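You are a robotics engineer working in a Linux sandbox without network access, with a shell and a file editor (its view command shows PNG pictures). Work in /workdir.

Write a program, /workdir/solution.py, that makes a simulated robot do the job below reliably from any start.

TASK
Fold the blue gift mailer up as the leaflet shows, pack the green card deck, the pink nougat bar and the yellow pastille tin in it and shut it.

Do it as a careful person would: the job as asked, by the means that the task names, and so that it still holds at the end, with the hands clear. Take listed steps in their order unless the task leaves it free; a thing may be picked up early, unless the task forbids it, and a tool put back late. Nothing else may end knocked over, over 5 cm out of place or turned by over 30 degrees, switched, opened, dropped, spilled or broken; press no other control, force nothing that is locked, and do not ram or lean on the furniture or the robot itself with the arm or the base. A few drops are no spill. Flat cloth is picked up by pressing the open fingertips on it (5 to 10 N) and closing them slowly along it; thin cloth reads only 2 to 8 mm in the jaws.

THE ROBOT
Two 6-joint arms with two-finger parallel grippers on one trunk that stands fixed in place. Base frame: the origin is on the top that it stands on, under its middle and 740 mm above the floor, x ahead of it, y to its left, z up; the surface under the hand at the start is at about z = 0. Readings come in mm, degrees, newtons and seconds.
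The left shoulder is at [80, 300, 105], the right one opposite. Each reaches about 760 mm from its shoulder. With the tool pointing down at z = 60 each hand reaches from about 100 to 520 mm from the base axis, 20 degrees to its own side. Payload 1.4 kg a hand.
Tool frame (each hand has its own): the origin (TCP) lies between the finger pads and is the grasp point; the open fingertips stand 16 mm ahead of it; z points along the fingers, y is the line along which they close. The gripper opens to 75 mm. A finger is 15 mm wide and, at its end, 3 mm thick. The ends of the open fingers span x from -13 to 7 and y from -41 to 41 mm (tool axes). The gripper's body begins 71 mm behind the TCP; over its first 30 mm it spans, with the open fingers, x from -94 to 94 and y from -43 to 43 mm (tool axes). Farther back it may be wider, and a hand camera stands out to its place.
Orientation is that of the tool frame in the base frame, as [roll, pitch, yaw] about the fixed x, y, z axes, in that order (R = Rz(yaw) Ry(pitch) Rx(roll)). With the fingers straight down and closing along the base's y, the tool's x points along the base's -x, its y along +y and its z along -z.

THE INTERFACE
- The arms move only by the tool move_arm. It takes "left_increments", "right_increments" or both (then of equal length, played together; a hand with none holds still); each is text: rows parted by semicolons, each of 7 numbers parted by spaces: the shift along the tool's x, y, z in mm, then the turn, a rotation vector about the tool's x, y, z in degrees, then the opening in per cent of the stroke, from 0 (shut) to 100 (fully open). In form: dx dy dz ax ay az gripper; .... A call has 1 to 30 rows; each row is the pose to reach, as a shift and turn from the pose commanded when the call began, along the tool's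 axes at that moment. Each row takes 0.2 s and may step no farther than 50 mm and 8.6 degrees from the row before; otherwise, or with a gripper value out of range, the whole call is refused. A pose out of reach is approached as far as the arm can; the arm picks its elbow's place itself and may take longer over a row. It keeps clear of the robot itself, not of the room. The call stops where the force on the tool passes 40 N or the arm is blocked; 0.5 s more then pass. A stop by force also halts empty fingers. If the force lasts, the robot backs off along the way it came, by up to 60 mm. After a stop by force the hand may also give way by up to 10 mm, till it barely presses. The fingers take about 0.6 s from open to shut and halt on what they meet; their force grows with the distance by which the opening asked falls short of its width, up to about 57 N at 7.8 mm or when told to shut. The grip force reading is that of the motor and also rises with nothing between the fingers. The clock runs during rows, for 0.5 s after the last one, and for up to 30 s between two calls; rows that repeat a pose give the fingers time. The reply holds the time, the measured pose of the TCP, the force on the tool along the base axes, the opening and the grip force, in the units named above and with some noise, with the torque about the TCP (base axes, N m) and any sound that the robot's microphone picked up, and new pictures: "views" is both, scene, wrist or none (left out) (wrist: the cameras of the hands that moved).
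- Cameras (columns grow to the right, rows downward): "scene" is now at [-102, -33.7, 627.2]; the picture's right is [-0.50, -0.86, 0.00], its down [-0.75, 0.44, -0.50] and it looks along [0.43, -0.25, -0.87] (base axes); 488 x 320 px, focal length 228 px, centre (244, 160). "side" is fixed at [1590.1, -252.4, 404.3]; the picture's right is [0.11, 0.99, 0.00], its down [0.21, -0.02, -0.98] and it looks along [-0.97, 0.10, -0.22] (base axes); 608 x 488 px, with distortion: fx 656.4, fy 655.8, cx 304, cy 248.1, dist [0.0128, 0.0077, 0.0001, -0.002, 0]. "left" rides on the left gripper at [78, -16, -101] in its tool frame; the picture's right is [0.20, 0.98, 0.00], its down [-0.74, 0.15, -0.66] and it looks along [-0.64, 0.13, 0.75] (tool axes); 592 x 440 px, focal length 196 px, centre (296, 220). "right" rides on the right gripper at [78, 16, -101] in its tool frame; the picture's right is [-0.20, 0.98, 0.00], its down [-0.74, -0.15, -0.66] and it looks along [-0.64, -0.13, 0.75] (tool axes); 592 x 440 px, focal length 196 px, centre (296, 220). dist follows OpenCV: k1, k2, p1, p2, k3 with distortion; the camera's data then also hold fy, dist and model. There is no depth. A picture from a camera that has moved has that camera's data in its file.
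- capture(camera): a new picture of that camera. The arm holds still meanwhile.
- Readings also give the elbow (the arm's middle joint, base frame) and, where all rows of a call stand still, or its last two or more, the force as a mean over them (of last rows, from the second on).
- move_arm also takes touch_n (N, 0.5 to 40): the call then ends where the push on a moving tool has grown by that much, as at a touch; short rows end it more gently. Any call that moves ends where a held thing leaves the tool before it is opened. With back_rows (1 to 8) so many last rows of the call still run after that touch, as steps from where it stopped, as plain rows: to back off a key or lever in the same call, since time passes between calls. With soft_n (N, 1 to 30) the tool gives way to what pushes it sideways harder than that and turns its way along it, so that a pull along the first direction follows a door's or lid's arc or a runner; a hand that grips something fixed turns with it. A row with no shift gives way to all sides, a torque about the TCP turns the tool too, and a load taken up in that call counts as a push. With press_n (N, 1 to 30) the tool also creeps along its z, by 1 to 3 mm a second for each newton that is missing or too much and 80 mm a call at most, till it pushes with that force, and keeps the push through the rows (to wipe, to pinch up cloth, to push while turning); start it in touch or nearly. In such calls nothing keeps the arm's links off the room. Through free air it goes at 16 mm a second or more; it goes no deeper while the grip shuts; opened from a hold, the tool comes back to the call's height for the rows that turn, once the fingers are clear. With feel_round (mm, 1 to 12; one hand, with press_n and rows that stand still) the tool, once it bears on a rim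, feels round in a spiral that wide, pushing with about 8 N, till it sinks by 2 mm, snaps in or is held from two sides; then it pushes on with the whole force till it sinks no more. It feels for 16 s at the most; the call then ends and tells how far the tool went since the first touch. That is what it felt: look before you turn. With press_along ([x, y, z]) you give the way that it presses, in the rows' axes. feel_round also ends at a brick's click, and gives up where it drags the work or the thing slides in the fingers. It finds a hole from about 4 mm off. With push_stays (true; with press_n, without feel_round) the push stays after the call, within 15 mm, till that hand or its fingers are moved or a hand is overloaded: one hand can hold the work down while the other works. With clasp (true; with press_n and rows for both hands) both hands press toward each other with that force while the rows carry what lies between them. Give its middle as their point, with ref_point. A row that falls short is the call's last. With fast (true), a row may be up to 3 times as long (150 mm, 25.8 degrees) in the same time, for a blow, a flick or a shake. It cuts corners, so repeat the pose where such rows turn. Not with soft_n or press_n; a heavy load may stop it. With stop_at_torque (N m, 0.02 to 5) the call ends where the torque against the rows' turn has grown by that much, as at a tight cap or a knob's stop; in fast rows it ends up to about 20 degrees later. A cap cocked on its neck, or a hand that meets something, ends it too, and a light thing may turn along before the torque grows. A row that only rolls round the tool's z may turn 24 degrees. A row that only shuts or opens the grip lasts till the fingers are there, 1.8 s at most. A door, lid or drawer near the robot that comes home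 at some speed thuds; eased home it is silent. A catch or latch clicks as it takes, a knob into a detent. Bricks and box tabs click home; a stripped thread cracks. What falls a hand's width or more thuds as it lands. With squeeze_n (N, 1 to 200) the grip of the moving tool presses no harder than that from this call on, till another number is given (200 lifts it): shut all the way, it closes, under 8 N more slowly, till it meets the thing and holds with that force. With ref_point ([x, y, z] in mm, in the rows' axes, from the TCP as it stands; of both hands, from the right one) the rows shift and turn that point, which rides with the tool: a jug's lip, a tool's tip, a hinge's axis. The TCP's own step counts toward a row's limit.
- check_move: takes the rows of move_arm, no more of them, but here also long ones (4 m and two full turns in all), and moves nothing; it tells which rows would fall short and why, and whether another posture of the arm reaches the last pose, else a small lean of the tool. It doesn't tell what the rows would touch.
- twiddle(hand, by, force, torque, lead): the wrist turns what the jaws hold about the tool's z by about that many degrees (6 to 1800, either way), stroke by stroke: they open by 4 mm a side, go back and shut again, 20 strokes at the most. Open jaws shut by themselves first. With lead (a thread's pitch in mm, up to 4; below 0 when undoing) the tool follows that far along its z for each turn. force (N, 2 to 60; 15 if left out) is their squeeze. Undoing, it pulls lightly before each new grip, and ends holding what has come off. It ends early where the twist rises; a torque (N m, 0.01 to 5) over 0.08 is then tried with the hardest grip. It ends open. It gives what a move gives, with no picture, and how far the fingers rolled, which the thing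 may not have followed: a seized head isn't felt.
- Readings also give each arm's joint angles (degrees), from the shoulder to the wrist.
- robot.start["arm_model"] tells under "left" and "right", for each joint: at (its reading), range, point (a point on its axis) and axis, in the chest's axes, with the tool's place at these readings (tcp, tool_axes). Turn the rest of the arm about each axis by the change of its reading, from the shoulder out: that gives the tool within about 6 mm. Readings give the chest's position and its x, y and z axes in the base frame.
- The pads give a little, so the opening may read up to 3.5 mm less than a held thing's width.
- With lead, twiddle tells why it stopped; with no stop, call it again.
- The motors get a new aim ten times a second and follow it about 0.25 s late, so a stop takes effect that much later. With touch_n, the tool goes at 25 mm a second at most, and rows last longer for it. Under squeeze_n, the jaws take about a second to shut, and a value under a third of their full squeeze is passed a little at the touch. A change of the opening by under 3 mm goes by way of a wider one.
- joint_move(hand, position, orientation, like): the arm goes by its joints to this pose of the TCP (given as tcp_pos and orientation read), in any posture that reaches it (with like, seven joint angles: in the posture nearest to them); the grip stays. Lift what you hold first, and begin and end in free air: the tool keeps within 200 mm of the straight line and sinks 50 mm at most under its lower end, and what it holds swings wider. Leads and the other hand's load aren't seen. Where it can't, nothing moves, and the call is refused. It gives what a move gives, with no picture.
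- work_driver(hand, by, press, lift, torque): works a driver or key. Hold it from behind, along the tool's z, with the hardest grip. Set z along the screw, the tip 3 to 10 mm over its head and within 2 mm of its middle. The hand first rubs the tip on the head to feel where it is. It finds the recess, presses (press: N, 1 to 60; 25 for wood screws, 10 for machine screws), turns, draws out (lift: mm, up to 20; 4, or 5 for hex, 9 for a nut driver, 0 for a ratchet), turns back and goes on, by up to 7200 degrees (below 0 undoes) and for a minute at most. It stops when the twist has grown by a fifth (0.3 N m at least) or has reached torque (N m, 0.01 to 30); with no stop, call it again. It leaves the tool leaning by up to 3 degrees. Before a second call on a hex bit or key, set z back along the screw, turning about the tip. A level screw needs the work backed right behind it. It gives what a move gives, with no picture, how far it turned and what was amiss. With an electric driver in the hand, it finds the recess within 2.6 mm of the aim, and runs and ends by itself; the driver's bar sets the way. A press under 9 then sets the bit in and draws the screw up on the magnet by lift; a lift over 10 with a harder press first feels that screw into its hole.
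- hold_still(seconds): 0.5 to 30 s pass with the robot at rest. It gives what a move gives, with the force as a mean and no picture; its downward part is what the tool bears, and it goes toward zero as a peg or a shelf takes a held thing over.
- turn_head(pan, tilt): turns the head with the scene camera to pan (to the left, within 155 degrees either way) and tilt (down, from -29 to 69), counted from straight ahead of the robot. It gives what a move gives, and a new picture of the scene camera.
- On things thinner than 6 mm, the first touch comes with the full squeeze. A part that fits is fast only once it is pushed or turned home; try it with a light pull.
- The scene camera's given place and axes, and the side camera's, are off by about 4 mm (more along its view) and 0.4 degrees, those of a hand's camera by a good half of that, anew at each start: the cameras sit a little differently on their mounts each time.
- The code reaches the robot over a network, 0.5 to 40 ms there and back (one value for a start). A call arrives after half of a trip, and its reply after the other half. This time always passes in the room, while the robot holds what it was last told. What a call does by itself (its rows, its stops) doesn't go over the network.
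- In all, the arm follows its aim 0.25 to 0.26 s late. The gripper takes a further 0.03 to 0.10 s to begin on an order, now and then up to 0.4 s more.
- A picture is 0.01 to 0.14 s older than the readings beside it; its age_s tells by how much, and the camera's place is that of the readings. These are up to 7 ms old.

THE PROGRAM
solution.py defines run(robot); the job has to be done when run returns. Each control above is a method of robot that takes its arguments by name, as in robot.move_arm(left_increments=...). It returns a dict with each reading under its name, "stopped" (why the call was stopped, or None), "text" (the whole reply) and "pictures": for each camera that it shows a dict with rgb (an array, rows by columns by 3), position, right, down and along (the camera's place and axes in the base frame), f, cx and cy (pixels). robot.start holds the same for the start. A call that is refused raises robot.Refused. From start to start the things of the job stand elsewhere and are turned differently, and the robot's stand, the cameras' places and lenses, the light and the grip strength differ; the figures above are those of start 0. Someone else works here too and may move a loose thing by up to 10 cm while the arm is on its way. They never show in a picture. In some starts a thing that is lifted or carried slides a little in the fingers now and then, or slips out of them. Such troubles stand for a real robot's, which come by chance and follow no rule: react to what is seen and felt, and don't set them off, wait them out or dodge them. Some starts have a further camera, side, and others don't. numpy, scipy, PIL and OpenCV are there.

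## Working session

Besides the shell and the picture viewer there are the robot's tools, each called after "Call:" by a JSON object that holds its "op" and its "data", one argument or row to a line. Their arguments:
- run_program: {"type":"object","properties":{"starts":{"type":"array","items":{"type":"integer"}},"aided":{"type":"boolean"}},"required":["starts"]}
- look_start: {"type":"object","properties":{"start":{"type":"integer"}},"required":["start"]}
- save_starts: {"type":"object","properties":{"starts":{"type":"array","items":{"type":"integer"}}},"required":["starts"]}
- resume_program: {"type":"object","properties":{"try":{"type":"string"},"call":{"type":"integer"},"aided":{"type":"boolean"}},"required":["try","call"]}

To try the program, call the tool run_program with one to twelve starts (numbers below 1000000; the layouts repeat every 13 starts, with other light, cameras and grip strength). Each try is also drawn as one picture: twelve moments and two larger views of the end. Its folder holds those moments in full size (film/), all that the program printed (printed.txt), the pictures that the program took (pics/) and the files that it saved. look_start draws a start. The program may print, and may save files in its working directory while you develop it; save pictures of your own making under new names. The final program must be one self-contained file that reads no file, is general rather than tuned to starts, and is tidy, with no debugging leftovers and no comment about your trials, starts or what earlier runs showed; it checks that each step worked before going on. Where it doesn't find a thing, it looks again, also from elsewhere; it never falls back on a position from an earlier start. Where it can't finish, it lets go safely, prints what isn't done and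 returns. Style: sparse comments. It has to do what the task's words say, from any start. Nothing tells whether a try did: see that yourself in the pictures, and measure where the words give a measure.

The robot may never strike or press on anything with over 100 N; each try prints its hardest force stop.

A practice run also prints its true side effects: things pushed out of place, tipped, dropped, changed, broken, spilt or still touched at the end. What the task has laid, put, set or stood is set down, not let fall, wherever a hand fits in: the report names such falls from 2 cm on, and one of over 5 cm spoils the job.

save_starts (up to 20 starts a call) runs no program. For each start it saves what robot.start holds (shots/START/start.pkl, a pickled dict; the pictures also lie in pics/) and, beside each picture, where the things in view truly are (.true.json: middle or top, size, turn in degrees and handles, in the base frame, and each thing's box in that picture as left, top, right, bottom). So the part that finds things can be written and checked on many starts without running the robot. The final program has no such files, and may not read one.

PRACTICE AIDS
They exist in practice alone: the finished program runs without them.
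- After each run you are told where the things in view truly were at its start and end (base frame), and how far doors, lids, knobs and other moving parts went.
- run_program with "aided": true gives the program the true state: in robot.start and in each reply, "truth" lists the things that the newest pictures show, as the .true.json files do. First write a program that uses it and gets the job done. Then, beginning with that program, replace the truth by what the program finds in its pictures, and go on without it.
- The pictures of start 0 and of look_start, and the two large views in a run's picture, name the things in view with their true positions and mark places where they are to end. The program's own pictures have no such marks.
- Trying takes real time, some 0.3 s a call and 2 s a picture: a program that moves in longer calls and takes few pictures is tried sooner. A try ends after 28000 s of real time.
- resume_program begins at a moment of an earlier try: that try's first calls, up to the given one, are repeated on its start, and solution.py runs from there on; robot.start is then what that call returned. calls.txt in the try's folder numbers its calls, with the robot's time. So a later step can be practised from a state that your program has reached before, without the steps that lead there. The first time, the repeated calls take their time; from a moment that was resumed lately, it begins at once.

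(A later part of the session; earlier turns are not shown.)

```bash
cd /workdir && time ./batch "0 99 tries=2 fmu=.3" 11 0 && N=8 ./sum 11 0; cat dev/trace.py
```

```text
11: 0 call 32 t48 cpu18 FAILED Trouble('the blank could not be slid to where both hands reach it')
   RETRY [raise_front:133, slide:340] the blank could not be slid to where both hands reach it
   RETRY [raise_front:133, slide:340] the blank could not be slid to where both hands reach it
0: 0 call 32 t47 cpu19 FAILED Trouble('the blank could not be slid to where both hands reach it')
   RETRY [raise_front:133, slide:339, check:77] the mailer is not as it should be
   RETRY [raise_front:133, slide:340] the blank could not be slid to where both hands reach it


# ================= development tracing (not part of the final program)
import pickle, time, traceback, os, functools
np.set_printoptions(precision=1, suppress=True, linewidth=220)
DEV = dict(out=None, truth={}, n=0, log=[], depth=0, ims=[], dir='.', first=0, last=99, state=None)
def say(*a): print(' ' * DEV['depth'] + ' '.join(map(str, a)), file=DEV['out'], flush=True)
def short(n): return ''.join(w[0] for w in n.split()) if ' ' in n else n[0].upper()
TRUE_NAMES = {'front wall': 'front', 'back wall': 'back', 'tuck flap': 'tuck', 'lid tuck': 'tuck'}
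for _s in HANDS: TRUE_NAMES.update({f'{_s} outer wall': f'{_s} outer', f'{_s} wall top': f'{_s} top', f'{_s} inner wall': f'{_s} inner', f'front {_s} ear': f'{_s} front ear', f'back {_s} ear': f'{_s} back ear', f'{_s} lid wing': f'{_s} wing', f'lid {_s} wing': f'{_s} wing'})
def true_line(rig):
    T, B = DEV['truth'], rig.belief; b = T.get('base'); o = []
    if b and 'centre' in b: o.append('box %s err %s z%.0f t%s' % (B.mean[PLACE], np.r_[B.mean[PLACE][:2] - b['centre'][:2], wrap(B.mean[PLACE][2] - b['yaw'])], b['centre'][2], b.get('tilt')))
    if (type(rig.robot).__name__ == 'Sim'): o[-1:] = ['box %s t%s' % (B.mean[PLACE], b['tilt'])] + ['%s%s' % (h[0], (inv(B.box) @ rig.pose(h) - inv(planar(*b['centre'][:2], b['yaw'])) @ rig.robot.body(h + 'tip'))[:3, 3]) for h in HANDS if rig.asked[h][0] > 0]
    for c in CREASES:
        t = T.get(c, {}).get('now', np.nan)
        if abs(t) > 2 or abs(B.angles[c]) > 2: o.append('%s %.0f/%.0f' % (short(c), B.angles[c], t))
    return ' '.join(o)
_call, _fit = Rig.call, Belief.fit
def call(self, control, **k):
    v = _call(self, control, **k); r = self.reply; DEV['n'] += 1; DEV['rig'] = self
    for t in r.get('truth') or []:
        n = t['name'].replace('blue gift mailer', '').strip() or 'base'; DEV['truth'][TRUE_NAMES.get(n, n)] = t
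    odd = {a: b for a, b in r.items() if 'reach' in a or a in ('sound', 'heard') or 'leant' in a or a == 'stopped' and b}
    if odd: say('!!', DEV['n'], *[a[:5] + ' ' + str(b).replace('the arm would ', '') for a, b in odd.items()])
    if control == 'move_arm' and DEV.get('moves'):
        T = DEV['truth']; b = T.get('base', {}); old = DEV.setdefault('old', {}); ch = ['%s%.0f' % (short(c), T[c]['now']) for c in CREASES if 'now' in T.get(c, {}) and abs(T[c]['now'] - old.get(c, 0)) > 1.5 and not old.update({c: T[c]['now']})]
        say('m', DEV['n'], 't%.0f' % r['clock'], *['%s d%s F%s o%.1f' % (h[0], (self.pose(h) - self.goal(h))[:3, 3].round().astype(int), self.force(h).round().astype(int), self.width(h)) for h in HANDS if h + '_increments' in k or DEV['moves'] == 2], '|', *['%.0f' % x for x in (*b.get('centre', ()), b.get('yaw', 0), b.get('tilt') or 0)], *ch)
    if not (type(self.robot).__name__ == 'Sim'): DEV['log'].append(dict(r, n=DEV['n'], mean=self.belief.mean.copy(), cov=self.belief.cov.copy() if v else None, asked=dict(self.asked), openings=dict(self.openings), more=dict(items=dict(self.items), loads=dict(self.loads), packed=list(self.packed), clicks=self.clicks, grasps=dict(self.grasps), work_areas=self.work_areas), pictures={a.name: r['pictures'][a.name] for a in v}))
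    return v
def fit(self, views):
    m = _fit(self, views); say('fit', DEV['n'], ''.join(v.name[0] for v in views), '%.2f' % m, true_line(DEV['rig']))
    for v in views:
        im = v.rgb[..., ::-1].astype(np.uint8).copy(); im[cv2.morphologyEx(v.hidden, cv2.MORPH_GRADIENT, np.ones((2, 2))) > 0] = (0, 255, 255); px, n, *_ = self.contour(v)
        if len(px):
            for p, f in zip(px, self.edge_offsets(v, px, n, np.full(len(px), 2.5))[1]): cv2.circle(im, tuple(np.round(p).astype(int)), 1, (0, 255, 0) if f else (0, 0, 255), -1)
        cv2.imwrite('%s/ov_%03d_%s.jpg' % (DEV['dir'], DEV['n'], v.name[0]), im if v.name == 'scene' else im[::-1, ::-1])
    return m
Rig.call, Belief.fit = call, fit
def brief(a):
    if isinstance(a, Stage): return ''
    if isinstance(a, np.ndarray) and a.shape == (4, 4): return str(np.r_[a[:3, 3], heading(a[:, 0])].round())
    if isinstance(a, list) and len(a) > 5 or getattr(a, 'ndim', 0) > 2: return '..'
    if isinstance(a, (list, tuple)): return '(' + ','.join(map(brief, a[:3])) + ')'
    return '%.1f' % a if isinstance(a, float) else '' if callable(a) else str(a)[:30]
def traced(f):
    @functools.wraps(f)
    def g(rig, *a, **k):
        say('>', f.__name__, *map(brief, a), 'call', DEV['n'], 't%.0f' % rig.reply['clock']); DEV['depth'] += 1
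        try: r = f(rig, *a, **k)
        finally: DEV['depth'] -= 1
        if r is not None and not callable(r): say('<', f.__name__, brief(r))
        if (type(rig.robot).__name__ == 'Sim'):
            h = {k: round(v) for k, v in rig.robot.hits.items() if v > 1}; rig.robot.hits.clear()
            if h: say('  hits', h)
        return r
    return g
for _n, _f in list(globals().items()):
    if type(_f).__name__ == 'function' and _f.__code__.co_varnames[:1] == ('rig',) and _n not in ('true_line', 'best_place', 'lid_place', 'bend_place', 'front_place', 'grips_card', 'hand_over', 'holds_front', 'lay_in', 'locked', 'carry_out', 'parking_places', 'park', 'back_off', 'withdraw', 'fold_side', 'work_place', 'side_place', 'pinch', 'bear_evenly', 'place_near', 'check', 'holds', 'inside_table', 'fixture_gap', 'note_items', 'slide_way', 'clear_area', 'locate_blank', 'best_stroke', 'set_aside', 'let_go', 'pin_down', 'holding', 'free_places', 'take_front', 'behind_wing', 'behind_corner', 'flattest', 'swing_back') and 'ease' not in _n: globals()[_n] = traced(_f)
def told(f):
    def g(rig, *a):
        try: return f(rig, *a)
        except Exception as e: say('RETRY', [f'{f.name}:{f.lineno}' for f in traceback.extract_tb(e.__traceback__) if f.name not in ('g', 'go', 'move', '<lambda>')], str(e)[:150], true_line(rig)); raise
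    return g
recover = told(recover)
def run(robot):
    global ATTEMPTS; ATTEMPTS = DEV.get('tries') or ATTEMPTS
    DEV['out'] = DEV['out'] or open(DEV['dir'] + '/out.txt', 'w'); rig = DEV['rig'] = Rig(robot)
    if DEV['state']:
        s = pickle.loads(DEV['state']); DEV['n'] = s.pop('n'); rig.belief.__dict__.update(s.pop('belief')); rig.__dict__.update(s)
    try:
        for i, stage in enumerate(STAGES):
            if not DEV['first'] <= i <= DEV['last']: continue
            t = time.process_time(); say('==', i, stage.name)
            if m := carry_out(rig, stage._replace(work=told(stage.work))): raise Trouble(m)
            say('== done', i, 'call', DEV['n'], 't%.0f' % rig.reply['clock'], 'cpu%.0f' % (time.process_time() - t))
            s = {k: v for k, v in rig.__dict__.items() if k not in ('robot', 'reply')}; s.update(belief=rig.belief.__dict__, n=DEV['n']); pickle.dump(s, open(f"{DEV['dir']}/state{i + 1}.pkl", 'wb'))
            if (type(robot).__name__ == 'Sim'): pickle.dump(robot.__dict__, open(f"{DEV['dir']}/sim{i + 1}.pkl", 'wb'))
        say('ALL DONE')
    except Exception as e: say('FAILED', [f'{f.name}:{f.lineno}' for f in traceback.extract_tb(e.__traceback__) if f.name != 'g'], repr(e)); print('failed')
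    finally:
        say('end', 't%.1f' % rig.reply['clock'], {k: round(v) for k, v in vars(robot).get('hits', {}).items() if v > 1}, true_line(rig)); say('items', *[(t.get('centre'), t.get('yaw'), t.get('tilt')) for k, t in DEV['truth'].items() if k in ITEMS])
        if DEV['log']: pickle.dump(DEV['log'], open('log.pkl', 'wb'))
_near = best_place
def best_place(*a):
    t = time.process_time(); p = _near(*a); say('near', brief(p), '%.0fs' % (time.process_time() - t), 'ease %.0f' % a[-2](p)); return p
_move = Rig.move
def move(self, plans, **k):
    if DEV.get('moves') != 3 or any(s.goal is not None and s.goal.ndim == 1 for p in plans.values() for s in p): return _move(self, plans, **k)
    for steps in itertools.zip_longest(*plans.values(), fillvalue=Step()): _move(self, {h: [s] for h, s in zip(plans, steps)}, **k)
Rig.move = move
real	3m19.184s
user	5m48.087s
sys	0m0.339s
```

```bash
cd /workdir && sed -n 1,60p tmp/s0/out.txt | cut -c1-200 | tail -32; grep -n "fmu" dev/sim.py
```

```text
  hits {'Rfin-tin': 7}
> slide [ 307.  -24.    0. -120.]  call 44 t79
 fit 48 lr 1.00 box [ 361.7 -106.   151.7] t0 l[-0.5  0.6  0.8]
 fit 58 slr 0.14 box [ 302.6  -34.  -116.2] t0 l[-70.4 -44.3   0.4] r[195.2 207.    0.5]
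 fit 58 slr 0.15 box [ 317.9  -78.8 -111.1] t0 l[-117.6  -83.2    0.3] r[179.9 173.1   0.4]
 fit 58 slr 0.22 box [ 357.3 -189.7  -92.2] t0 l[-271.  -138.2    0.4] r[148.9 117.   -0.3]
 fit 58 slr 0.19 box [ 370.1 -166.   170.3] t0 l[45.1 -0.8  0.3] r[ 28.6 -91.5  -0.1]
RETRY ['raise_front:133', 'slide:339', 'check:77'] the mailer is not as it should be box [ 306.7  -24.4 -120.5] t0 l[-52.4 -35.5   0.5] r[186.4 207.8   0.4]
> recover  call 58 t100
 fit 63 slr 0.14 box [ 313.5   -2.2 -123.4] t0 l[-24.7 -22.8   0.9] r[196.  214.6   1.2] F 100/-0
 fit 63 slr 0.12 box [ 318.7  -73.6 -111.7] t0 l[-109.4  -81.4    0.9] r[183.7 175.7   1.4] F 36/-0
 fit 63 slr 0.25 box [ 314.8  -60.6 -156.6] t0 l[-27.3  13.4   1.2] r[ 27.4 120.6  -1.8] F 48/-0
 fit 63 slr 0.99 box [ 342.2 -115.3 -175.7] t0 l[-0.2  1.7  0.8] r[-1.5 -0.6  0.7]
 fit 68 slr 1.00 box [ 342.1 -115.5 -175.8] t0 F 2/-0
  hits {'Lfin-right front ear': 18, 'Rfin-tuck': 15, 'Lfin-table': 22, 'Lfin-right outer': 7, 'Lfin-right top': 8, 'Rfin-lid': 20, 'Rfin-left wing': 22, 'Rfin-table': 28, 'Rfin-left inner': 2}
near [218.  11.   0. -87.] 0s ease 24
near [ 294.  -62.    0. -108.] 26s ease 19
> pick yellow pastille tin ..  call 68 t109
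< pick right
  hits {'Rfin-tin': 4}
> set_down right [ 500. -442.    5.  -90.] [ 500. -442.   55.  -90.] 16 call 71 t116
< set_down True
  hits {'Rfin-tin': 5}
> slide [ 294.  -62.    0. -108.]  call 74 t122
 fit 78 lr 0.99 box [ 342.  -116.  -175.7] t0 l[-1.1  1.1  0.2]
 fit 88 slr 0.13 box [ 290.   -64.6 -103.8] t0 l[-189.4  115.1   -0.2] r[212.6 205.6   0.7]
 fit 88 slr 0.15 box [ 313.9  -98.4 -111.4] t0 l[-200.2   66.    -0.1] r[155.  170.8   0.9]
 fit 88 slr 0.31 box [ 296.7 -186.   -72.3] t0 l[-328.9  219.9   -0.1] r[233.3 189.4   0.4]
 fit 88 slr 0.99 box [ 339.3 -108.2 -171.7] t0 l[-0.8  1.2 -0.1] r[-1.5 -0.5  1. ]
 fit 92 lr 1.00 box [ 339.1 -108.7 -171.8] t0 l[-1.2  1.5 -0.3]
 fit 102 slr 0.13 box [ 289.5  -66.  -103.4] t0 l[-191.3  117.1    0. ] r[212.5 205.6   0.7]
 fit 102 slr 0.15 box [ 314.5 -100.  -110.5] t0 l[-203.4   67.5    0.1] r[156.9 170.    0.8]
88:        if hasattr(s,'fmu'):
90:                if 'fin' in s.m.geom(i).name: s.m.geom_friction[i,0]=s.fmu; s.m.geom_priority[i]=2
91:            del s.fmu
```

```bash
cd /workdir && time ./batch "0 99 tries=2" 11 0 && N=8 ./sum 11 0
```

```text
11: 16 call 442 t780 cpu1 ALL DONE
0: 16 call 402 t704 cpu1 ALL DONE
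real	4m58.477s
user	8m38.420s
sys	0m0.312s
```

```bash
cd /workdir && ./mk 0 99 tries=3 moves=1 && rm -rf tmp/src_1200 && cp -r src tmp/src_1200
```

```text
(no output)
```

Call:
{"op": "run_program", "data": {
  "starts": [52,53,54,55,57,58,59,60,61,62,63,64],
  "aided": true
}}

```text
start 52: the program ran to its end; ended at 577 s after 271 calls; force stops 1, the hardest at 47 N; side effects: none; picture: runs/083_start52/film.png
truly, at the start (base frame, mm): blue gift mailer middle [360.0, -104.0, 2.0], turned 152.0 degrees; green card deck middle [375.0, -514.0, 8.0], turned 117.0 degrees; blue gift mailer inside top [358.0, -108.0, 3.0], turned 152.0 degrees; pink nougat bar middle [83.0, -114.0, 8.0], turned 102.0 degrees; yellow pastille tin middle [129.0, 108.0, 8.0], turned 101.0 degrees; blue gift mailer left lid wing middle [371.0, -314.0, 2.0], turned to 0.0 degrees (shut 90.0, open 0.0); blue gift mailer left back ear middle [418.0, -237.0, 2.0], turned to 0.0 degrees (shut 90.0, open 0.0); blue gift mailer lid middle [275.0, -262.0, 2.0], turned to -0.0 degrees (shut 90.0, open 0.0); blue gift mailer back wall middle [317.0, -184.0, 2.0], turned to -0.0 degrees (shut 90.0, open 0.0); blue gift mailer left outer wall middle [475.0, -166.0, 2.0], turned to -0.0 degrees (shut 90.0, open 0.0); blue gift mailer left wall top middle [510.0, -185.0, 2.0], turned to 0.0 degrees (shut 90.0, open 0.0); blue gift mailer tuck flap middle [235.0, -337.0, 2.0], turned to -0.0 degrees (shut 90.0, open 0.0); blue gift mailer left inner wall middle [544.0, -204.0, 2.0], turned to 0.0 degrees (shut 90.0, open 0.0); blue gift mailer right lid wing middle [179.0, -210.0, 2.0], turned to 0.0 degrees (shut 90.0, open 0.0); blue gift mailer left front ear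 middle [503.0, -80.0, 2.0], turned to -0.0 degrees (shut 90.0, open 0.0); blue gift mailer right back ear middle [218.0, -129.0, 2.0], turned to 0.0 degrees (shut 90.0, open 0.0)
truly, at the end (base frame, mm): blue gift mailer middle [131.0, 66.0, 51.0], turned -48.0 degrees; green card deck middle [375.0, -514.0, 8.0], turned 117.0 degrees; blue gift mailer inside top [133.0, 68.0, 48.0], turned -48.0 degrees; pink nougat bar middle [-45.0, 116.0, 8.0], turned 1.0 degrees; yellow pastille tin middle [458.0, -381.0, 8.0], turned 30.0 degrees; blue gift mailer left lid wing middle [167.0, 245.0, 2.0], turned to 1.2 degrees (shut 90.0, open 0.0); blue gift mailer tuck flap middle [304.0, 221.0, 2.0], turned to 0.6 degrees (shut 90.0, open 0.0); blue gift mailer lid middle [241.0, 164.0, 2.0], turned to -0.1 degrees (shut 90.0, open 0.0); blue gift mailer left back ear middle [112.0, 172.0, 26.0], turned to 86.3 degrees (shut 90.0, open 0.0); blue gift mailer left front ear middle [87.0, 146.0, 107.0], turned to 92.7 degrees (shut 90.0, open 0.0); blue gift mailer left wall top middle [20.0, 195.0, 53.0], turned to 0.9 degrees (shut 90.0, open 0.0); blue gift mailer left inner wall middle [-3.0, 226.0, 54.0], turned to 1.0 degrees (shut 90.0, open 0.0); blue gift mailer left outer wall middle [46.0, 164.0, 52.0], turned to 2.7 degrees (shut 90.0, open 0.0); blue gift mailer back wall middle [174.0, 105.0, 2.0], turned to 66.7 degrees (shut 90.0, open 0.0); blue gift mailer front wall middle [135.0, 70.0, 125.0], turned to 71.0 degrees (shut 90.0, open 0.0); blue gift mailer right lid wing middle [313.0, 83.0, 2.0], turned to 1.2 degrees (shut 90.0, open 0.0)
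truly, parts that move: blue gift mailer left lid wing turns from 90 (shut) to 0 (open) degrees: 0 at the start, -2.6 to 1.5 on the way, 1.2 at the end; blue gift mailer left back ear turns from 90 (shut) to 0 (open) degrees: 0 at the start, 0 to 151.8 on the way, 86.3 at the end; blue gift mailer lid turns from 90 (shut) to 0 (open) degrees: -0 at the start, -0.8 to 9 on the way, -0.1 at the end; blue gift mailer back wall turns from 90 (shut) to 0 (open) degrees: -0 at the start, -0 to 131.7 on the way, 66.7 at the end; blue gift mailer left outer wall turns from 90 (shut) to 0 (open) degrees: -0 at the start, -0.6 to 9.2 on the way, 2.7 at the end; blue gift mailer left wall top turns from 90 (shut) to 0 (open) degrees: 0 at the start, 0 to 0.9 on the way, 0.9 at the end; blue gift mailer tuck flap turns from 90 (shut) to 0 (open) degrees: -0 at the start, -0 to 2.8 on the way, 0.6 at the end; blue gift mailer left inner wall turns from 90 (shut) to 0 (open) degrees: 0 at the start, 0 to 1 on the way, 1 at the end
failed

start 53: the program ran to its end; ended at 1076 s after 485 calls; force stops 1, the hardest at 43 N; side effects: none; picture: runs/083_start53/film.png
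truly, at the start (base frame, mm): blue gift mailer middle [204.0, 161.0, 2.0], turned -116.0 degrees; green card deck middle [165.0, 418.0, 8.0], turned -43.0 degrees; blue gift mailer inside top [207.0, 160.0, 3.0], turned -116.0 degrees; pink nougat bar middle [259.0, -103.0, 8.0], turned 157.0 degrees; yellow pastille tin middle [199.0, -248.0, 8.0], turned -22.0 degrees; mailer leaflet middle [438.0, -273.0, 133.0], turned -89.0 degrees; blue gift mailer left back ear middle [334.0, 224.0, 2.0], turned to 0.0 degrees (shut 90.0, open 0.0); blue gift mailer left inner wall middle [296.0, 349.0, 2.0], turned to 0.0 degrees (shut 90.0, open 0.0); blue gift mailer left lid wing middle [412.0, 180.0, 2.0], turned to 0.0 degrees (shut 90.0, open 0.0); blue gift mailer left wall top middle [279.0, 314.0, 2.0], turned to 0.0 degrees (shut 90.0, open 0.0); blue gift mailer left outer wall middle [261.0, 278.0, 2.0], turned to -0.0 degrees (shut 90.0, open 0.0); blue gift mailer back wall middle [285.0, 121.0, 2.0], turned to -0.0 degrees (shut 90.0, open 0.0); blue gift mailer lid middle [365.0, 82.0, 2.0], turned to -0.0 degrees (shut 90.0, open 0.0); blue gift mailer left front ear middle [174.0, 303.0, 2.0], turned to -0.0 degrees (shut 90.0, open 0.0); blue gift mailer tuck flap middle [441.0, 44.0, 2.0], turned to -0.0 degrees (shut 90.0, open 0.0); blue gift mailer right lid wing middle [316.0, -16.0, 2.0], turned to 0.0 degrees (shut 90.0, open 0.0)
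truly, at the end (base frame, mm): blue gift mailer middle [253.0, 2.0, 2.0], turned -84.0 degrees; green card deck middle [255.0, 4.0, 11.0], turned 96.0 degrees; pink nougat bar middle [256.0, 4.0, 27.0], turned 96.0 degrees; yellow pastille tin middle [258.0, 2.0, 43.0], turned -84.0 degrees; mailer leaflet middle [441.0, -275.0, 133.0], turned -90.0 degrees; blue gift mailer right wall top middle [263.0, -88.0, 75.0], turned to 85.1 degrees (shut 90.0, open 0.0); blue gift mailer right front ear middle [229.0, -91.0, 39.0], turned to 89.5 degrees (shut 90.0, open 0.0); blue gift mailer right outer wall middle [263.0, -91.0, 38.0], turned to 89.6 degrees (shut 90.0, open 0.0); blue gift mailer left wall top middle [244.0, 92.0, 75.0], turned to 89.0 degrees (shut 90.0, open 0.0); blue gift mailer right inner wall middle [262.0, -84.0, 39.0], turned to 94.3 degrees (shut 90.0, open 0.0); blue gift mailer right lid wing middle [263.0, -80.0, 47.0], turned to 89.2 degrees (shut 90.0, open 0.0); blue gift mailer left outer wall middle [244.0, 95.0, 38.0], turned to 89.6 degrees (shut 90.0, open 0.0); blue gift mailer left back ear middle [274.0, 94.0, 36.0], turned to 89.5 degrees (shut 90.0, open 0.0); blue gift mailer left inner wall middle [245.0, 88.0, 39.0], turned to 90.4 degrees (shut 90.0, open 0.0); blue gift mailer left lid wing middle [247.0, 84.0, 47.0], turned to 89.2 degrees (shut 90.0, open 0.0); blue gift mailer left front ear middle [211.0, 88.0, 39.0], turned to 89.5 degrees (shut 90.0, open 0.0)
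truly, parts that move: blue gift mailer left back ear turns from 90 (shut) to 0 (open) degrees: 0 at the start, 0 to 152.9 on the way, 89.5 at the end; blue gift mailer left inner wall turns from 90 (shut) to 0 (open) degrees: 0 at the start, 0 to 111.4 on the way, 90.4 at the end; blue gift mailer left lid wing turns from 90 (shut) to 0 (open) degrees: 0 at the start, -3.8 to 108 on the way, 89.2 at the end; blue gift mailer left wall top turns from 90 (shut) to 0 (open) degrees: 0 at the start, -0.1 to 90.6 on the way, 89 at the end; blue gift mailer left outer wall turns from 90 (shut) to 0 (open) degrees: -0 at the start, -0 to 90.7 on the way, 89.6 at the end; blue gift mailer back wall turns from 90 (shut) to 0 (open) degrees: -0 at the start, -0 to 127.4 on the way, 90.6 at the end; blue gift mailer lid turns from 90 (shut) to 0 (open) degrees: -0 at the start, -0.8 to 89.5 on the way, 89.5 at the end; blue gift mailer left front ear turns from 90 (shut) to 0 (open) degrees: -0 at the start, -0.1 to 164.3 on the way, 89.5 at the end

start 54: the program ran to its end; ended at 369 s after 177 calls; force stops 0; side effects: none; picture: runs/083_start54/film.png
truly, at the start (base frame, mm): blue gift mailer middle [138.0, 109.0, 2.0], turned -103.0 degrees; green card deck middle [327.0, 320.0, 8.0], turned 88.0 degrees; blue gift mailer inside top [142.0, 108.0, 3.0], turned -103.0 degrees; pink nougat bar middle [215.0, -153.0, 8.0], turned -93.0 degrees; yellow pastille tin middle [241.0, -318.0, 8.0], turned -44.0 degrees; mailer leaflet middle [434.0, -320.0, 133.0], turned -90.0 degrees; blue gift mailer left lid wing middle [337.0, 175.0, 2.0], turned to 0.0 degrees (shut 90.0, open 0.0); blue gift mailer left back ear middle [251.0, 200.0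, 2.0], turned to 0.0 degrees (shut 90.0, open 0.0); blue gift mailer left inner wall middle [186.0, 313.0, 2.0], turned to 0.0 degrees (shut 90.0, open 0.0); blue gift mailer left wall top middle [177.0, 275.0, 2.0], turned to 0.0 degrees (shut 90.0, open 0.0); blue gift mailer left outer wall middle [168.0, 236.0, 2.0], turned to -0.0 degrees (shut 90.0, open 0.0); blue gift mailer lid middle [313.0, 68.0, 2.0], turned to -0.0 degrees (shut 90.0, open 0.0); blue gift mailer tuck flap middle [396.0, 49.0, 2.0], turned to -0.0 degrees (shut 90.0, open 0.0); blue gift mailer right lid wing middle [287.0, -38.0, 2.0], turned to 0.0 degrees (shut 90.0, open 0.0); blue gift mailer back wall middle [226.0, 89.0, 2.0], turned to -0.0 degrees (shut 90.0, open 0.0); blue gift mailer right back ear middle [199.0, -22.0, 2.0], turned to 0.0 degrees (shut 90.0, open 0.0)
truly, at the end (base frame, mm): blue gift mailer middle [220.0, 101.0, 2.0], turned -81.0 degrees; green card deck middle [335.0, 332.0, 8.0], turned 30.0 degrees; blue gift mailer inside top [224.0, 102.0, 3.0], turned -81.0 degrees; pink nougat bar middle [225.0, -408.0, 8.0], turned 180.0 degrees; yellow pastille tin middle [241.0, -318.0, 8.0], turned -44.0 degrees; blue gift mailer left inner wall middle [188.0, 308.0, 2.0], turned to -0.0 degrees (shut 90.0, open 0.0); mailer leaflet middle [437.0, -330.0, 133.0], turned -91.0 degrees; blue gift mailer left wall top middle [194.0, 269.0, 2.0], turned to -0.0 degrees (shut 90.0, open 0.0); blue gift mailer left outer wall middle [200.0, 230.0, 2.0], turned to 0.0 degrees (shut 90.0, open 0.0); blue gift mailer left back ear middle [290.0, 228.0, 2.0], turned to 0.3 degrees (shut 90.0, open 0.0); blue gift mailer left lid wing middle [380.0, 237.0, 2.0], turned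 to 0.1 degrees (shut 90.0, open 0.0); blue gift mailer left front ear middle [114.0, 200.0, 2.0], turned to 0.0 degrees (shut 90.0, open 0.0); blue gift mailer right inner wall middle [252.0, -105.0, 2.0], turned to 0.0 degrees (shut 90.0, open 0.0); blue gift mailer back wall middle [310.0, 115.0, 2.0], turned to -0.0 degrees (shut 90.0, open 0.0); oak napkin tray middle [210.0, 685.0, 18.0], turned -90.0 degrees; blue gift mailer lid middle [397.0, 129.0, 2.0], turned to 0.1 degrees (shut 90.0, open 0.0)
truly, parts that move: blue gift mailer left lid wing turns from 90 (shut) to 0 (open) degrees: 0 at the start, 0 to 0.1 on the way, 0.1 at the end; blue gift mailer left back ear turns from 90 (shut) to 0 (open) degrees: 0 at the start, 0 to 0.3 on the way, 0.3 at the end; blue gift mailer left inner wall turns from 90 (shut) to 0 (open) degrees: 0 at the start, 0 to 0 on the way, -0 at the end; blue gift mailer left wall top turns from 90 (shut) to 0 (open) degrees: 0 at the start, 0 to 0 on the way, -0 at the end; blue gift mailer left outer wall turns from 90 (shut) to 0 (open) degrees: -0 at the start, -0 to 0.1 on the way, 0 at the end; blue gift mailer lid turns from 90 (shut) to 0 (open) degrees: -0 at the start, -0 to 0.1 on the way, 0.1 at the end; blue gift mailer tuck flap turns from 90 (shut) to 0 (open) degrees: -0 at the start, -0 to 0.1 on the way, 0 at the end; blue gift mailer right lid wing turns from 90 (shut) to 0 (open) degrees: 0 at the start, 0 to 0.1 on the way, 0.1 at the end
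failed

start 55: the program ran to its end; ended at 384 s after 178 calls; force stops 0; side effects: none; picture: runs/083_start55/film.png
truly, at the start (base frame, mm): blue gift mailer middle [184.0, 52.0, 2.0], turned -112.0 degrees; green card deck middle [422.0, 190.0, 8.0], turned 55.0 degrees; blue gift mailer inside top [188.0, 50.0, 3.0], turned -112.0 degrees; pink nougat bar middle [229.0, -412.0, 8.0], turned 85.0 degrees; yellow pastille tin middle [254.0, -214.0, 8.0], turned 125.0 degrees; mailer leaflet middle [428.0, -342.0, 133.0], turned -94.0 degrees; blue gift mailer left inner wall middle [262.0, 246.0, 2.0], turned to 0.0 degrees (shut 90.0, open 0.0); blue gift mailer left wall top middle [248.0, 209.0, 2.0], turned to 0.0 degrees (shut 90.0, open 0.0); blue gift mailer right lid wing middle [309.0, -116.0, 2.0], turned to 0.0 degrees (shut 90.0, open 0.0); blue gift mailer left back ear middle [309.0, 124.0, 2.0], turned to 0.0 degrees (shut 90.0, open 0.0); blue gift mailer left outer wall middle [233.0, 172.0, 2.0], turned to -0.0 degrees (shut 90.0, open 0.0); blue gift mailer left lid wing middle [391.0, 86.0, 2.0], turned to 0.0 degrees (shut 90.0, open 0.0); blue gift mailer right back ear middle [224.0, -87.0, 2.0], turned to 0.0 degrees (shut 90.0, open 0.0); blue gift mailer right inner wall middle [106.0, -142.0, 2.0], turned to 0.0 degrees (shut 90.0, open 0.0); blue gift mailer right wall top middle [121.0, -106.0, 2.0], turned to 0.0 degrees (shut 90.0, open 0.0); blue gift mailer left front ear middle [144.0, 191.0, 2.0], turned to -0.0 degrees (shut 90.0, open 0.0)
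truly, at the end (base frame, mm): blue gift mailer middle [208.0, 94.0, 2.0], turned -88.0 degrees; green card deck middle [365.0, 331.0, 8.0], turned 0.0 degrees; blue gift mailer inside top [212.0, 94.0, 3.0], turned -88.0 degrees; pink nougat bar middle [229.0, -412.0, 8.0], turned 85.0 degrees; yellow pastille tin middle [141.0, -495.0, 8.0], turned 0.0 degrees; blue gift mailer left inner wall middle [201.0, 303.0, 2.0], turned to -0.0 degrees (shut 90.0, open 0.0); blue gift mailer left wall top middle [202.0, 264.0, 2.0], turned to -0.0 degrees (shut 90.0, open 0.0); mailer leaflet middle [428.0, -342.0, 133.0], turned -94.0 degrees; blue gift mailer left outer wall middle [204.0, 224.0, 2.0], turned to 0.1 degrees (shut 90.0, open 0.0); blue gift mailer left back ear middle [293.0, 211.0, 2.0], turned to 0.3 degrees (shut 90.0, open 0.0); blue gift mailer left front ear middle [116.0, 204.0, 7.0], turned to 1.2 degrees (shut 90.0, open 0.0); blue gift mailer left lid wing middle [383.0, 209.0, 2.0], turned to 0.1 degrees (shut 90.0, open 0.0); oak napkin tray middle [210.0, 635.0, 18.0], turned -90.0 degrees; blue gift mailer right inner wall middle [216.0, -115.0, 2.0], turned to -0.0 degrees (shut 90.0, open 0.0); blue gift mailer back wall middle [299.0, 97.0, 2.0], turned to 0.1 degrees (shut 90.0, open 0.0); blue gift mailer front wall middle [119.0, 90.0, 7.0], turned to 8.6 degrees (shut 90.0, open 0.0)
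truly, parts that move: blue gift mailer left inner wall turns from 90 (shut) to 0 (open) degrees: 0 at the start, 0 to 0 on the way, -0 at the end; blue gift mailer left wall top turns from 90 (shut) to 0 (open) degrees: 0 at the start, -0.1 to 0 on the way, -0 at the end; blue gift mailer right lid wing turns from 90 (shut) to 0 (open) degrees: 0 at the start, 0 to 0.1 on the way, 0.1 at the end; blue gift mailer left back ear turns from 90 (shut) to 0 (open) degrees: 0 at the start, 0 to 0.3 on the way, 0.3 at the end; blue gift mailer left outer wall turns from 90 (shut) to 0 (open) degrees: -0 at the start, -0 to 0.4 on the way, 0.1 at the end; blue gift mailer left lid wing turns from 90 (shut) to 0 (open) degrees: 0 at the start, -0.1 to 0.1 on the way, 0.1 at the end; blue gift mailer right back ear turns from 90 (shut) to 0 (open) degrees: 0 at the start, 0 to 0.2 on the way, 0.2 at the end; blue gift mailer right inner wall turns from 90 (shut) to 0 (open) degrees: 0 at the start, 0 to 0 on the way, -0 at the end
failed

start 57: the program ran to its end; ended at 565 s after 271 calls; force stops 0; side effects: gift box on the floor; picture: runs/083_start57/film.png
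truly, at the start (base frame, mm): blue gift mailer middle [385.0, -266.0, 2.0], turned 123.0 degrees; green card deck middle [439.0, -570.0, 8.0], turned -36.0 degrees; blue gift mailer inside top [382.0, -268.0, 3.0], turned 123.0 degrees; pink nougat bar middle [117.0, -105.0, 8.0], turned -119.0 degrees; yellow pastille tin middle [157.0, 43.0, 8.0], turned 11.0 degrees; blue gift mailer back wall middle [309.0, -316.0, 2.0], turned to -0.0 degrees (shut 90.0, open 0.0); blue gift mailer left outer wall middle [456.0, -375.0, 2.0], turned to -0.0 degrees (shut 90.0, open 0.0); blue gift mailer front wall middle [461.0, -217.0, 2.0], turned to -0.0 degrees (shut 90.0, open 0.0); blue gift mailer left back ear middle [373.0, -410.0, 2.0], turned to 0.0 degrees (shut 90.0, open 0.0); blue gift mailer left front ear middle [522.0, -313.0, 2.0], turned to -0.0 degrees (shut 90.0, open 0.0); blue gift mailer left wall top middle [478.0, -408.0, 2.0], turned to 0.0 degrees (shut 90.0, open 0.0); blue gift mailer right outer wall middle [314.0, -157.0, 2.0], turned to -0.0 degrees (shut 90.0, open 0.0); blue gift mailer right back ear middle [248.0, -219.0, 2.0], turned to 0.0 degrees (shut 90.0, open 0.0); blue gift mailer left inner wall middle [499.0, -441.0, 2.0], turned to 0.0 degrees (shut 90.0, open 0.0); blue gift mailer right front ear middle [397.0, -122.0, 2.0], turned to -0.0 degrees (shut 90.0, open 0.0); blue gift mailer lid middle [235.0, -364.0, 2.0], turned to -0.0 degrees (shut 90.0, open 0.0)
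truly, at the end (base frame, mm): blue gift mailer middle [611.0, -65.0, -738.0], turned -25.0 degrees; green card deck middle [439.0, -570.0, 8.0], turned -36.0 degrees; pink nougat bar middle [-18.0, 111.0, 8.0], turned 1.0 degrees; yellow pastille tin middle [-136.0, 106.0, 8.0], turned -89.0 degrees
truly, parts that move: blue gift mailer back wall turns from 90 (shut) to 0 (open) degrees: -0 at the start, -0 to 132.8 on the way, 69 at the end; blue gift mailer left outer wall turns from 90 (shut) to 0 (open) degrees: -0 at the start, -0 to 16.6 on the way, 13.8 at the end; blue gift mailer front wall turns from 90 (shut) to 0 (open) degrees: -0 at the start, -0 to 130.9 on the way, 67.8 at the end; blue gift mailer left back ear turns from 90 (shut) to 0 (open) degrees: 0 at the start, 0 to 151.8 on the way, 103.2 at the end; blue gift mailer left front ear turns from 90 (shut) to 0 (open) degrees: -0 at the start, -0 to 169.4 on the way, 96.3 at the end; blue gift mailer left wall top turns from 90 (shut) to 0 (open) degrees: 0 at the start, 0 to 0 on the way, -0 at the end; blue gift mailer right outer wall turns from 90 (shut) to 0 (open) degrees: -0 at the start, -0 to 93.4 on the way, 39.5 at the end; blue gift mailer right back ear turns from 90 (shut) to 0 (open) degrees: 0 at the start, 0 to 155.8 on the way, 89 at the end
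failed

start 58: the program ran to its end; ended at 728 s after 343 calls; force stops 1, the hardest at 40 N; side effects: none; picture: runs/083_start58/film.png
truly, at the start (base frame, mm): blue gift mailer middle [138.0, 33.0, 2.0], turned -98.0 degrees; green card deck middle [321.0, 248.0, 8.0], turned 161.0 degrees; blue gift mailer inside top [142.0, 32.0, 3.0], turned -98.0 degrees; pink nougat bar middle [253.0, -231.0, 8.0], turned -38.0 degrees; yellow pastille tin middle [183.0, -369.0, 8.0], turned -122.0 degrees; mailer leaflet middle [434.0, -370.0, 133.0], turned -90.0 degrees; blue gift mailer right lid wing middle [299.0, -101.0, 2.0], turned to 0.0 degrees (shut 90.0, open 0.0); blue gift mailer left lid wing middle [331.0, 114.0, 2.0], turned to 0.0 degrees (shut 90.0, open 0.0); blue gift mailer right back ear middle [209.0, -93.0, 2.0], turned to 0.0 degrees (shut 90.0, open 0.0); blue gift mailer left back ear middle [243.0, 132.0, 2.0], turned to 0.0 degrees (shut 90.0, open 0.0); blue gift mailer right inner wall middle [107.0, -174.0, 2.0], turned to 0.0 degrees (shut 90.0, open 0.0); blue gift mailer left inner wall middle [169.0, 240.0, 2.0], turned to 0.0 degrees (shut 90.0, open 0.0); blue gift mailer right wall top middle [113.0, -135.0, 2.0], turned to 0.0 degrees (shut 90.0, open 0.0); blue gift mailer left wall top middle [163.0, 201.0, 2.0], turned to 0.0 degrees (shut 90.0, open 0.0); blue gift mailer right outer wall middle [119.0, -96.0, 2.0], turned to -0.0 degrees (shut 90.0, open 0.0); blue gift mailer left outer wall middle [157.0, 161.0, 2.0], turned to -0.0 degrees (shut 90.0, open 0.0)
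truly, at the end (base frame, mm): blue gift mailer middle [278.0, 235.0, 53.0], turned -105.0 degrees; green card deck middle [404.0, 341.0, 8.0], turned 3.0 degrees; blue gift mailer inside top [282.0, 234.0, 51.0], turned -105.0 degrees; pink nougat bar middle [279.0, -362.0, 8.0], turned -89.0 degrees; yellow pastille tin middle [183.0, -369.0, 8.0], turned -122.0 degrees; blue gift mailer left front ear middle [312.0, 312.0, 118.0], turned to 95.1 degrees (shut 90.0, open 0.0); blue gift mailer left outer wall middle [320.0, 356.0, 67.0], turned to 15.0 degrees (shut 90.0, open 0.0); blue gift mailer left wall top middle [338.0, 391.0, 75.0], turned to 0.0 degrees (shut 90.0, open 0.0); blue gift mailer left inner wall middle [356.0, 425.0, 83.0], turned to -0.0 degrees (shut 90.0, open 0.0); blue gift mailer front wall middle [271.0, 232.0, 127.0], turned to 69.9 degrees (shut 90.0, open 0.0); blue gift mailer left back ear middle [363.0, 306.0, 38.0], turned to 89.3 degrees (shut 90.0, open 0.0); mailer leaflet middle [437.0, -367.0, 133.0], turned -91.0 degrees; blue gift mailer back wall middle [342.0, 221.0, 8.0], turned to 59.6 degrees (shut 90.0, open 0.0); blue gift mailer right front ear middle [266.0, 144.0, 106.0], turned to 96.8 degrees (shut 90.0, open 0.0); blue gift mailer left lid wing middle [456.0, 302.0, 18.0], turned to 1.6 degrees (shut 90.0, open 0.0); blue gift mailer right outer wall middle [270.0, 115.0, 60.0], turned to 49.3 degrees (shut 90.0, open 0.0)
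truly, parts that move: blue gift mailer right lid wing turns from 90 (shut) to 0 (open) degrees: 0 at the start, 0 to 0.8 on the way, 0.8 at the end; blue gift mailer left lid wing turns from 90 (shut) to 0 (open) degrees: 0 at the start, -3.5 to 1.6 on the way, 1.6 at the end; blue gift mailer right back ear turns from 90 (shut) to 0 (open) degrees: 0 at the start, 0 to 160.8 on the way, 92.3 at the end; blue gift mailer left back ear turns from 90 (shut) to 0 (open) degrees: 0 at the start, 0 to 156.6 on the way, 89.3 at the end; blue gift mailer right inner wall turns from 90 (shut) to 0 (open) degrees: 0 at the start, -20.4 to 3.7 on the way, -7.3 at the end; blue gift mailer left inner wall turns from 90 (shut) to 0 (open) degrees: 0 at the start, 0 to 0 on the way, -0 at the end; blue gift mailer right wall top turns from 90 (shut) to 0 (open) degrees: 0 at the start, -54.4 to 4.6 on the way, -18.2 at the end; blue gift mailer left wall top turns from 90 (shut) to 0 (open) degrees: 0 at the start, -0.1 to 0 on the way, 0 at the end
failed

start 59: the program ran to its end; ended at 661 s after 303 calls; force stops 1, the hardest at 45 N; side effects: none; picture: runs/083_start59/film.png
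truly, at the start (base frame, mm): blue gift mailer middle [397.0, -223.0, 2.0], turned 145.0 degrees; green card deck middle [390.0, -536.0, 8.0], turned 82.0 degrees; blue gift mailer inside top [395.0, -226.0, 3.0], turned 145.0 degrees; pink nougat bar middle [107.0, -98.0, 8.0], turned 75.0 degrees; yellow pastille tin middle [108.0, 66.0, 8.0], turned -43.0 degrees; blue gift mailer back wall middle [345.0, -297.0, 2.0], turned to -0.0 degrees (shut 90.0, open 0.0); blue gift mailer left back ear middle [439.0, -362.0, 2.0], turned to 0.0 degrees (shut 90.0, open 0.0); blue gift mailer left outer wall middle [503.0, -298.0, 2.0], turned to -0.0 degrees (shut 90.0, open 0.0); blue gift mailer lid middle [294.0, -370.0, 2.0], turned to -0.0 degrees (shut 90.0, open 0.0); blue gift mailer left lid wing middle [383.0, -432.0, 2.0], turned to 0.0 degrees (shut 90.0, open 0.0); blue gift mailer left wall top middle [536.0, -321.0, 2.0], turned to 0.0 degrees (shut 90.0, open 0.0); blue gift mailer front wall middle [449.0, -149.0, 2.0], turned to -0.0 degrees (shut 90.0, open 0.0); blue gift mailer right back ear middle [253.0, -230.0, 2.0], turned to 0.0 degrees (shut 90.0, open 0.0); blue gift mailer left front ear middle [542.0, -216.0, 2.0], turned to -0.0 degrees (shut 90.0, open 0.0); blue gift mailer left inner wall middle [568.0, -344.0, 2.0], turned to 0.0 degrees (shut 90.0, open 0.0); blue gift mailer right outer wall middle [291.0, -148.0, 2.0], turned to -0.0 degrees (shut 90.0, open 0.0)
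truly, at the end (base frame, mm): blue gift mailer middle [118.0, 45.0, 50.0], turned -39.0 degrees; green card deck middle [-103.0, 160.0, 8.0], turned 0.0 degrees; blue gift mailer inside top [120.0, 48.0, 47.0], turned -39.0 degrees; pink nougat bar middle [559.0, -447.0, 8.0], turned 30.0 degrees; yellow pastille tin middle [-105.0, 68.0, 8.0], turned 150.0 degrees; blue gift mailer tuck flap middle [266.0, 228.0, 2.0], turned to 0.9 degrees (shut 90.0, open 0.0); blue gift mailer left lid wing middle [127.0, 230.0, 2.0], turned to 1.1 degrees (shut 90.0, open 0.0); blue gift mailer lid middle [212.0, 162.0, 2.0], turned to -0.3 degrees (shut 90.0, open 0.0); blue gift mailer left back ear middle [83.0, 150.0, 26.0], turned to 83.5 degrees (shut 90.0, open 0.0); blue gift mailer left front ear middle [59.0, 114.0, 107.0], turned to 92.7 degrees (shut 90.0, open 0.0); blue gift mailer right lid wing middle [296.0, 93.0, 2.0], turned to 1.2 degrees (shut 90.0, open 0.0); blue gift mailer back wall middle [156.0, 93.0, 2.0], turned to 62.7 degrees (shut 90.0, open 0.0); blue gift mailer left outer wall middle [18.0, 129.0, 51.0], turned to 3.7 degrees (shut 90.0, open 0.0); blue gift mailer left wall top middle [-12.0, 156.0, 52.0], turned to 0.8 degrees (shut 90.0, open 0.0); blue gift mailer left inner wall middle [-40.0, 183.0, 54.0], turned to 0.9 degrees (shut 90.0, open 0.0); blue gift mailer front wall middle [118.0, 45.0, 124.0], turned to 70.9 degrees (shut 90.0, open 0.0)
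truly, parts that move: blue gift mailer back wall turns from 90 (shut) to 0 (open) degrees: -0 at the start, -0.2 to 133.3 on the way, 62.7 at the end; blue gift mailer left back ear turns from 90 (shut) to 0 (open) degrees: 0 at the start, 0 to 150.2 on the way, 83.5 at the end; blue gift mailer left outer wall turns from 90 (shut) to 0 (open) degrees: -0 at the start, -0.4 to 14.6 on the way, 3.7 at the end; blue gift mailer lid turns from 90 (shut) to 0 (open) degrees: -0 at the start, -0.8 to 9.1 on the way, -0.3 at the end; blue gift mailer left lid wing turns from 90 (shut) to 0 (open) degrees: 0 at the start, 0 to 1.4 on the way, 1.1 at the end; blue gift mailer left wall top turns from 90 (shut) to 0 (open) degrees: 0 at the start, -0.1 to 0.8 on the way, 0.8 at the end; blue gift mailer front wall turns from 90 (shut) to 0 (open) degrees: -0 at the start, -0 to 134.5 on the way, 70.9 at the end; blue gift mailer right back ear turns from 90 (shut) to 0 (open) degrees: 0 at the start, 0 to 156.1 on the way, 89.2 at the end
failed

start 60: the program ran to its end; ended at 623 s after 262 calls; force stops 0; side effects: none; picture: runs/083_start60/film.png
truly, at the start (base frame, mm): blue gift mailer middle [405.0, -198.0, 2.0], turned 119.0 degrees; green card deck middle [295.0, -547.0, 8.0], turned -46.0 degrees; blue gift mailer inside top [402.0, -200.0, 3.0], turned 119.0 degrees; pink nougat bar middle [98.0, -78.0, 8.0], turned -85.0 degrees; yellow pastille tin middle [191.0, 125.0, 8.0], turned 93.0 degrees; blue gift mailer left back ear middle [382.0, -341.0, 2.0], turned to 0.0 degrees (shut 90.0, open 0.0); blue gift mailer left outer wall middle [468.0, -312.0, 2.0], turned to -0.0 degrees (shut 90.0, open 0.0); blue gift mailer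 back wall middle [326.0, -242.0, 2.0], turned to -0.0 degrees (shut 90.0, open 0.0); blue gift mailer left wall top middle [487.0, -347.0, 2.0], turned to 0.0 degrees (shut 90.0, open 0.0); blue gift mailer left lid wing middle [301.0, -380.0, 2.0], turned to 0.0 degrees (shut 90.0, open 0.0); blue gift mailer left inner wall middle [506.0, -381.0, 2.0], turned to 0.0 degrees (shut 90.0, open 0.0); blue gift mailer left front ear middle [538.0, -255.0, 2.0], turned to -0.0 degrees (shut 90.0, open 0.0); blue gift mailer lid middle [248.0, -285.0, 2.0], turned to -0.0 degrees (shut 90.0, open 0.0); blue gift mailer front wall middle [484.0, -155.0, 2.0], turned to -0.0 degrees (shut 90.0, open 0.0); blue gift mailer right back ear middle [272.0, -141.0, 2.0], turned to 0.0 degrees (shut 90.0, open 0.0); blue gift mailer right outer wall middle [343.0, -84.0, 2.0], turned to -0.0 degrees (shut 90.0, open 0.0)
truly, at the end (base frame, mm): blue gift mailer middle [204.0, 41.0, 2.0], turned -44.0 degrees; green card deck middle [295.0, -547.0, 8.0], turned -46.0 degrees; blue gift mailer inside top [206.0, 44.0, 3.0], turned -44.0 degrees; pink nougat bar middle [457.0, -485.0, 8.0], turned -180.0 degrees; yellow pastille tin middle [-20.0, 106.0, 8.0], turned -179.0 degrees; blue gift mailer left lid wing middle [211.0, 205.0, 106.0], turned to 1.2 degrees (shut 90.0, open 0.0); blue gift mailer tuck flap middle [322.0, 162.0, 178.0], turned to 1.1 degrees (shut 90.0, open 0.0); blue gift mailer lid middle [290.0, 129.0, 106.0], turned to -0.4 degrees (shut 90.0, open 0.0); blue gift mailer left back ear middle [175.0, 144.0, 44.0], turned to 84.6 degrees (shut 90.0, open 0.0); blue gift mailer right inner wall middle [345.0, -97.0, 52.0], turned to 0.1 degrees (shut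 90.0, open 0.0); blue gift mailer left inner wall middle [54.0, 187.0, 2.0], turned to -0.0 degrees (shut 90.0, open 0.0); blue gift mailer left wall top middle [82.0, 160.0, 2.0], turned to -0.0 degrees (shut 90.0, open 0.0); blue gift mailer back wall middle [256.0, 94.0, 32.0], turned to 56.8 degrees (shut 90.0, open 0.0); blue gift mailer left outer wall middle [111.0, 132.0, 2.0], turned to 0.0 degrees (shut 90.0, open 0.0); blue gift mailer right wall top middle [320.0, -72.0, 35.0], turned to 0.4 degrees (shut 90.0, open 0.0); blue gift mailer right front ear middle [232.0, -57.0, 44.0], turned to 92.6 degrees (shut 90.0, open 0.0)
truly, parts that move: blue gift mailer left back ear turns from 90 (shut) to 0 (open) degrees: 0 at the start, 0 to 155.5 on the way, 84.6 at the end; blue gift mailer left outer wall turns from 90 (shut) to 0 (open) degrees: -0 at the start, -0 to 0.9 on the way, 0 at the end; blue gift mailer back wall turns from 90 (shut) to 0 (open) degrees: -0 at the start, -0 to 127.9 on the way, 56.8 at the end; blue gift mailer left wall top turns from 90 (shut) to 0 (open) degrees: 0 at the start, -0.1 to 0 on the way, -0 at the end; blue gift mailer left lid wing turns from 90 (shut) to 0 (open) degrees: 0 at the start, 0 to 1.4 on the way, 1.2 at the end; blue gift mailer left inner wall turns from 90 (shut) to 0 (open) degrees: 0 at the start, 0 to 0 on the way, -0 at the end; blue gift mailer left front ear turns from 90 (shut) to 0 (open) degrees: -0 at the start, -0 to 170.2 on the way, 96.5 at the end; blue gift mailer lid turns from 90 (shut) to 0 (open) degrees: -0 at the start, -0.4 to 9.5 on the way, -0.4 at the end
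failed

start 61: the program ran to its end; ended at 334 s after 159 calls; force stops 0; side effects: none; picture: runs/083_start61/film.png
truly, at the start (base frame, mm): blue gift mailer middle [160.0, 92.0, 2.0], turned -107.0 degrees; green card deck middle [360.0, 268.0, 8.0], turned 113.0 degrees; blue gift mailer inside top [164.0, 90.0, 3.0], turned -107.0 degrees; pink nougat bar middle [252.0, -257.0, 8.0], turned -119.0 degrees; yellow pastille tin middle [203.0, -416.0, 8.0], turned -38.0 degrees; mailer leaflet middle [442.0, -349.0, 133.0], turned -90.0 degrees; blue gift mailer left lid wing middle [362.0, 145.0, 2.0], turned to 0.0 degrees (shut 90.0, open 0.0); blue gift mailer left back ear middle [278.0, 175.0, 2.0], turned to 0.0 degrees (shut 90.0, open 0.0); blue gift mailer left inner wall middle [220.0, 292.0, 2.0], turned to 0.0 degrees (shut 90.0, open 0.0); blue gift mailer left wall top middle [209.0, 254.0, 2.0], turned to 0.0 degrees (shut 90.0, open 0.0); blue gift mailer left outer wall middle [197.0, 216.0, 2.0], turned to -0.0 degrees (shut 90.0, open 0.0); blue gift mailer right lid wing middle [300.0, -64.0, 2.0], turned to 0.0 degrees (shut 90.0, open 0.0); blue gift mailer lid middle [332.0, 40.0, 2.0], turned to -0.0 degrees (shut 90.0, open 0.0); blue gift mailer right back ear middle [212.0, -43.0, 2.0], turned to 0.0 degrees (shut 90.0, open 0.0); blue gift mailer back wall middle [247.0, 65.0, 2.0], turned to -0.0 degrees (shut 90.0, open 0.0); blue gift mailer right inner wall middle [100.0, -109.0, 2.0], turned to 0.0 degrees (shut 90.0, open 0.0)
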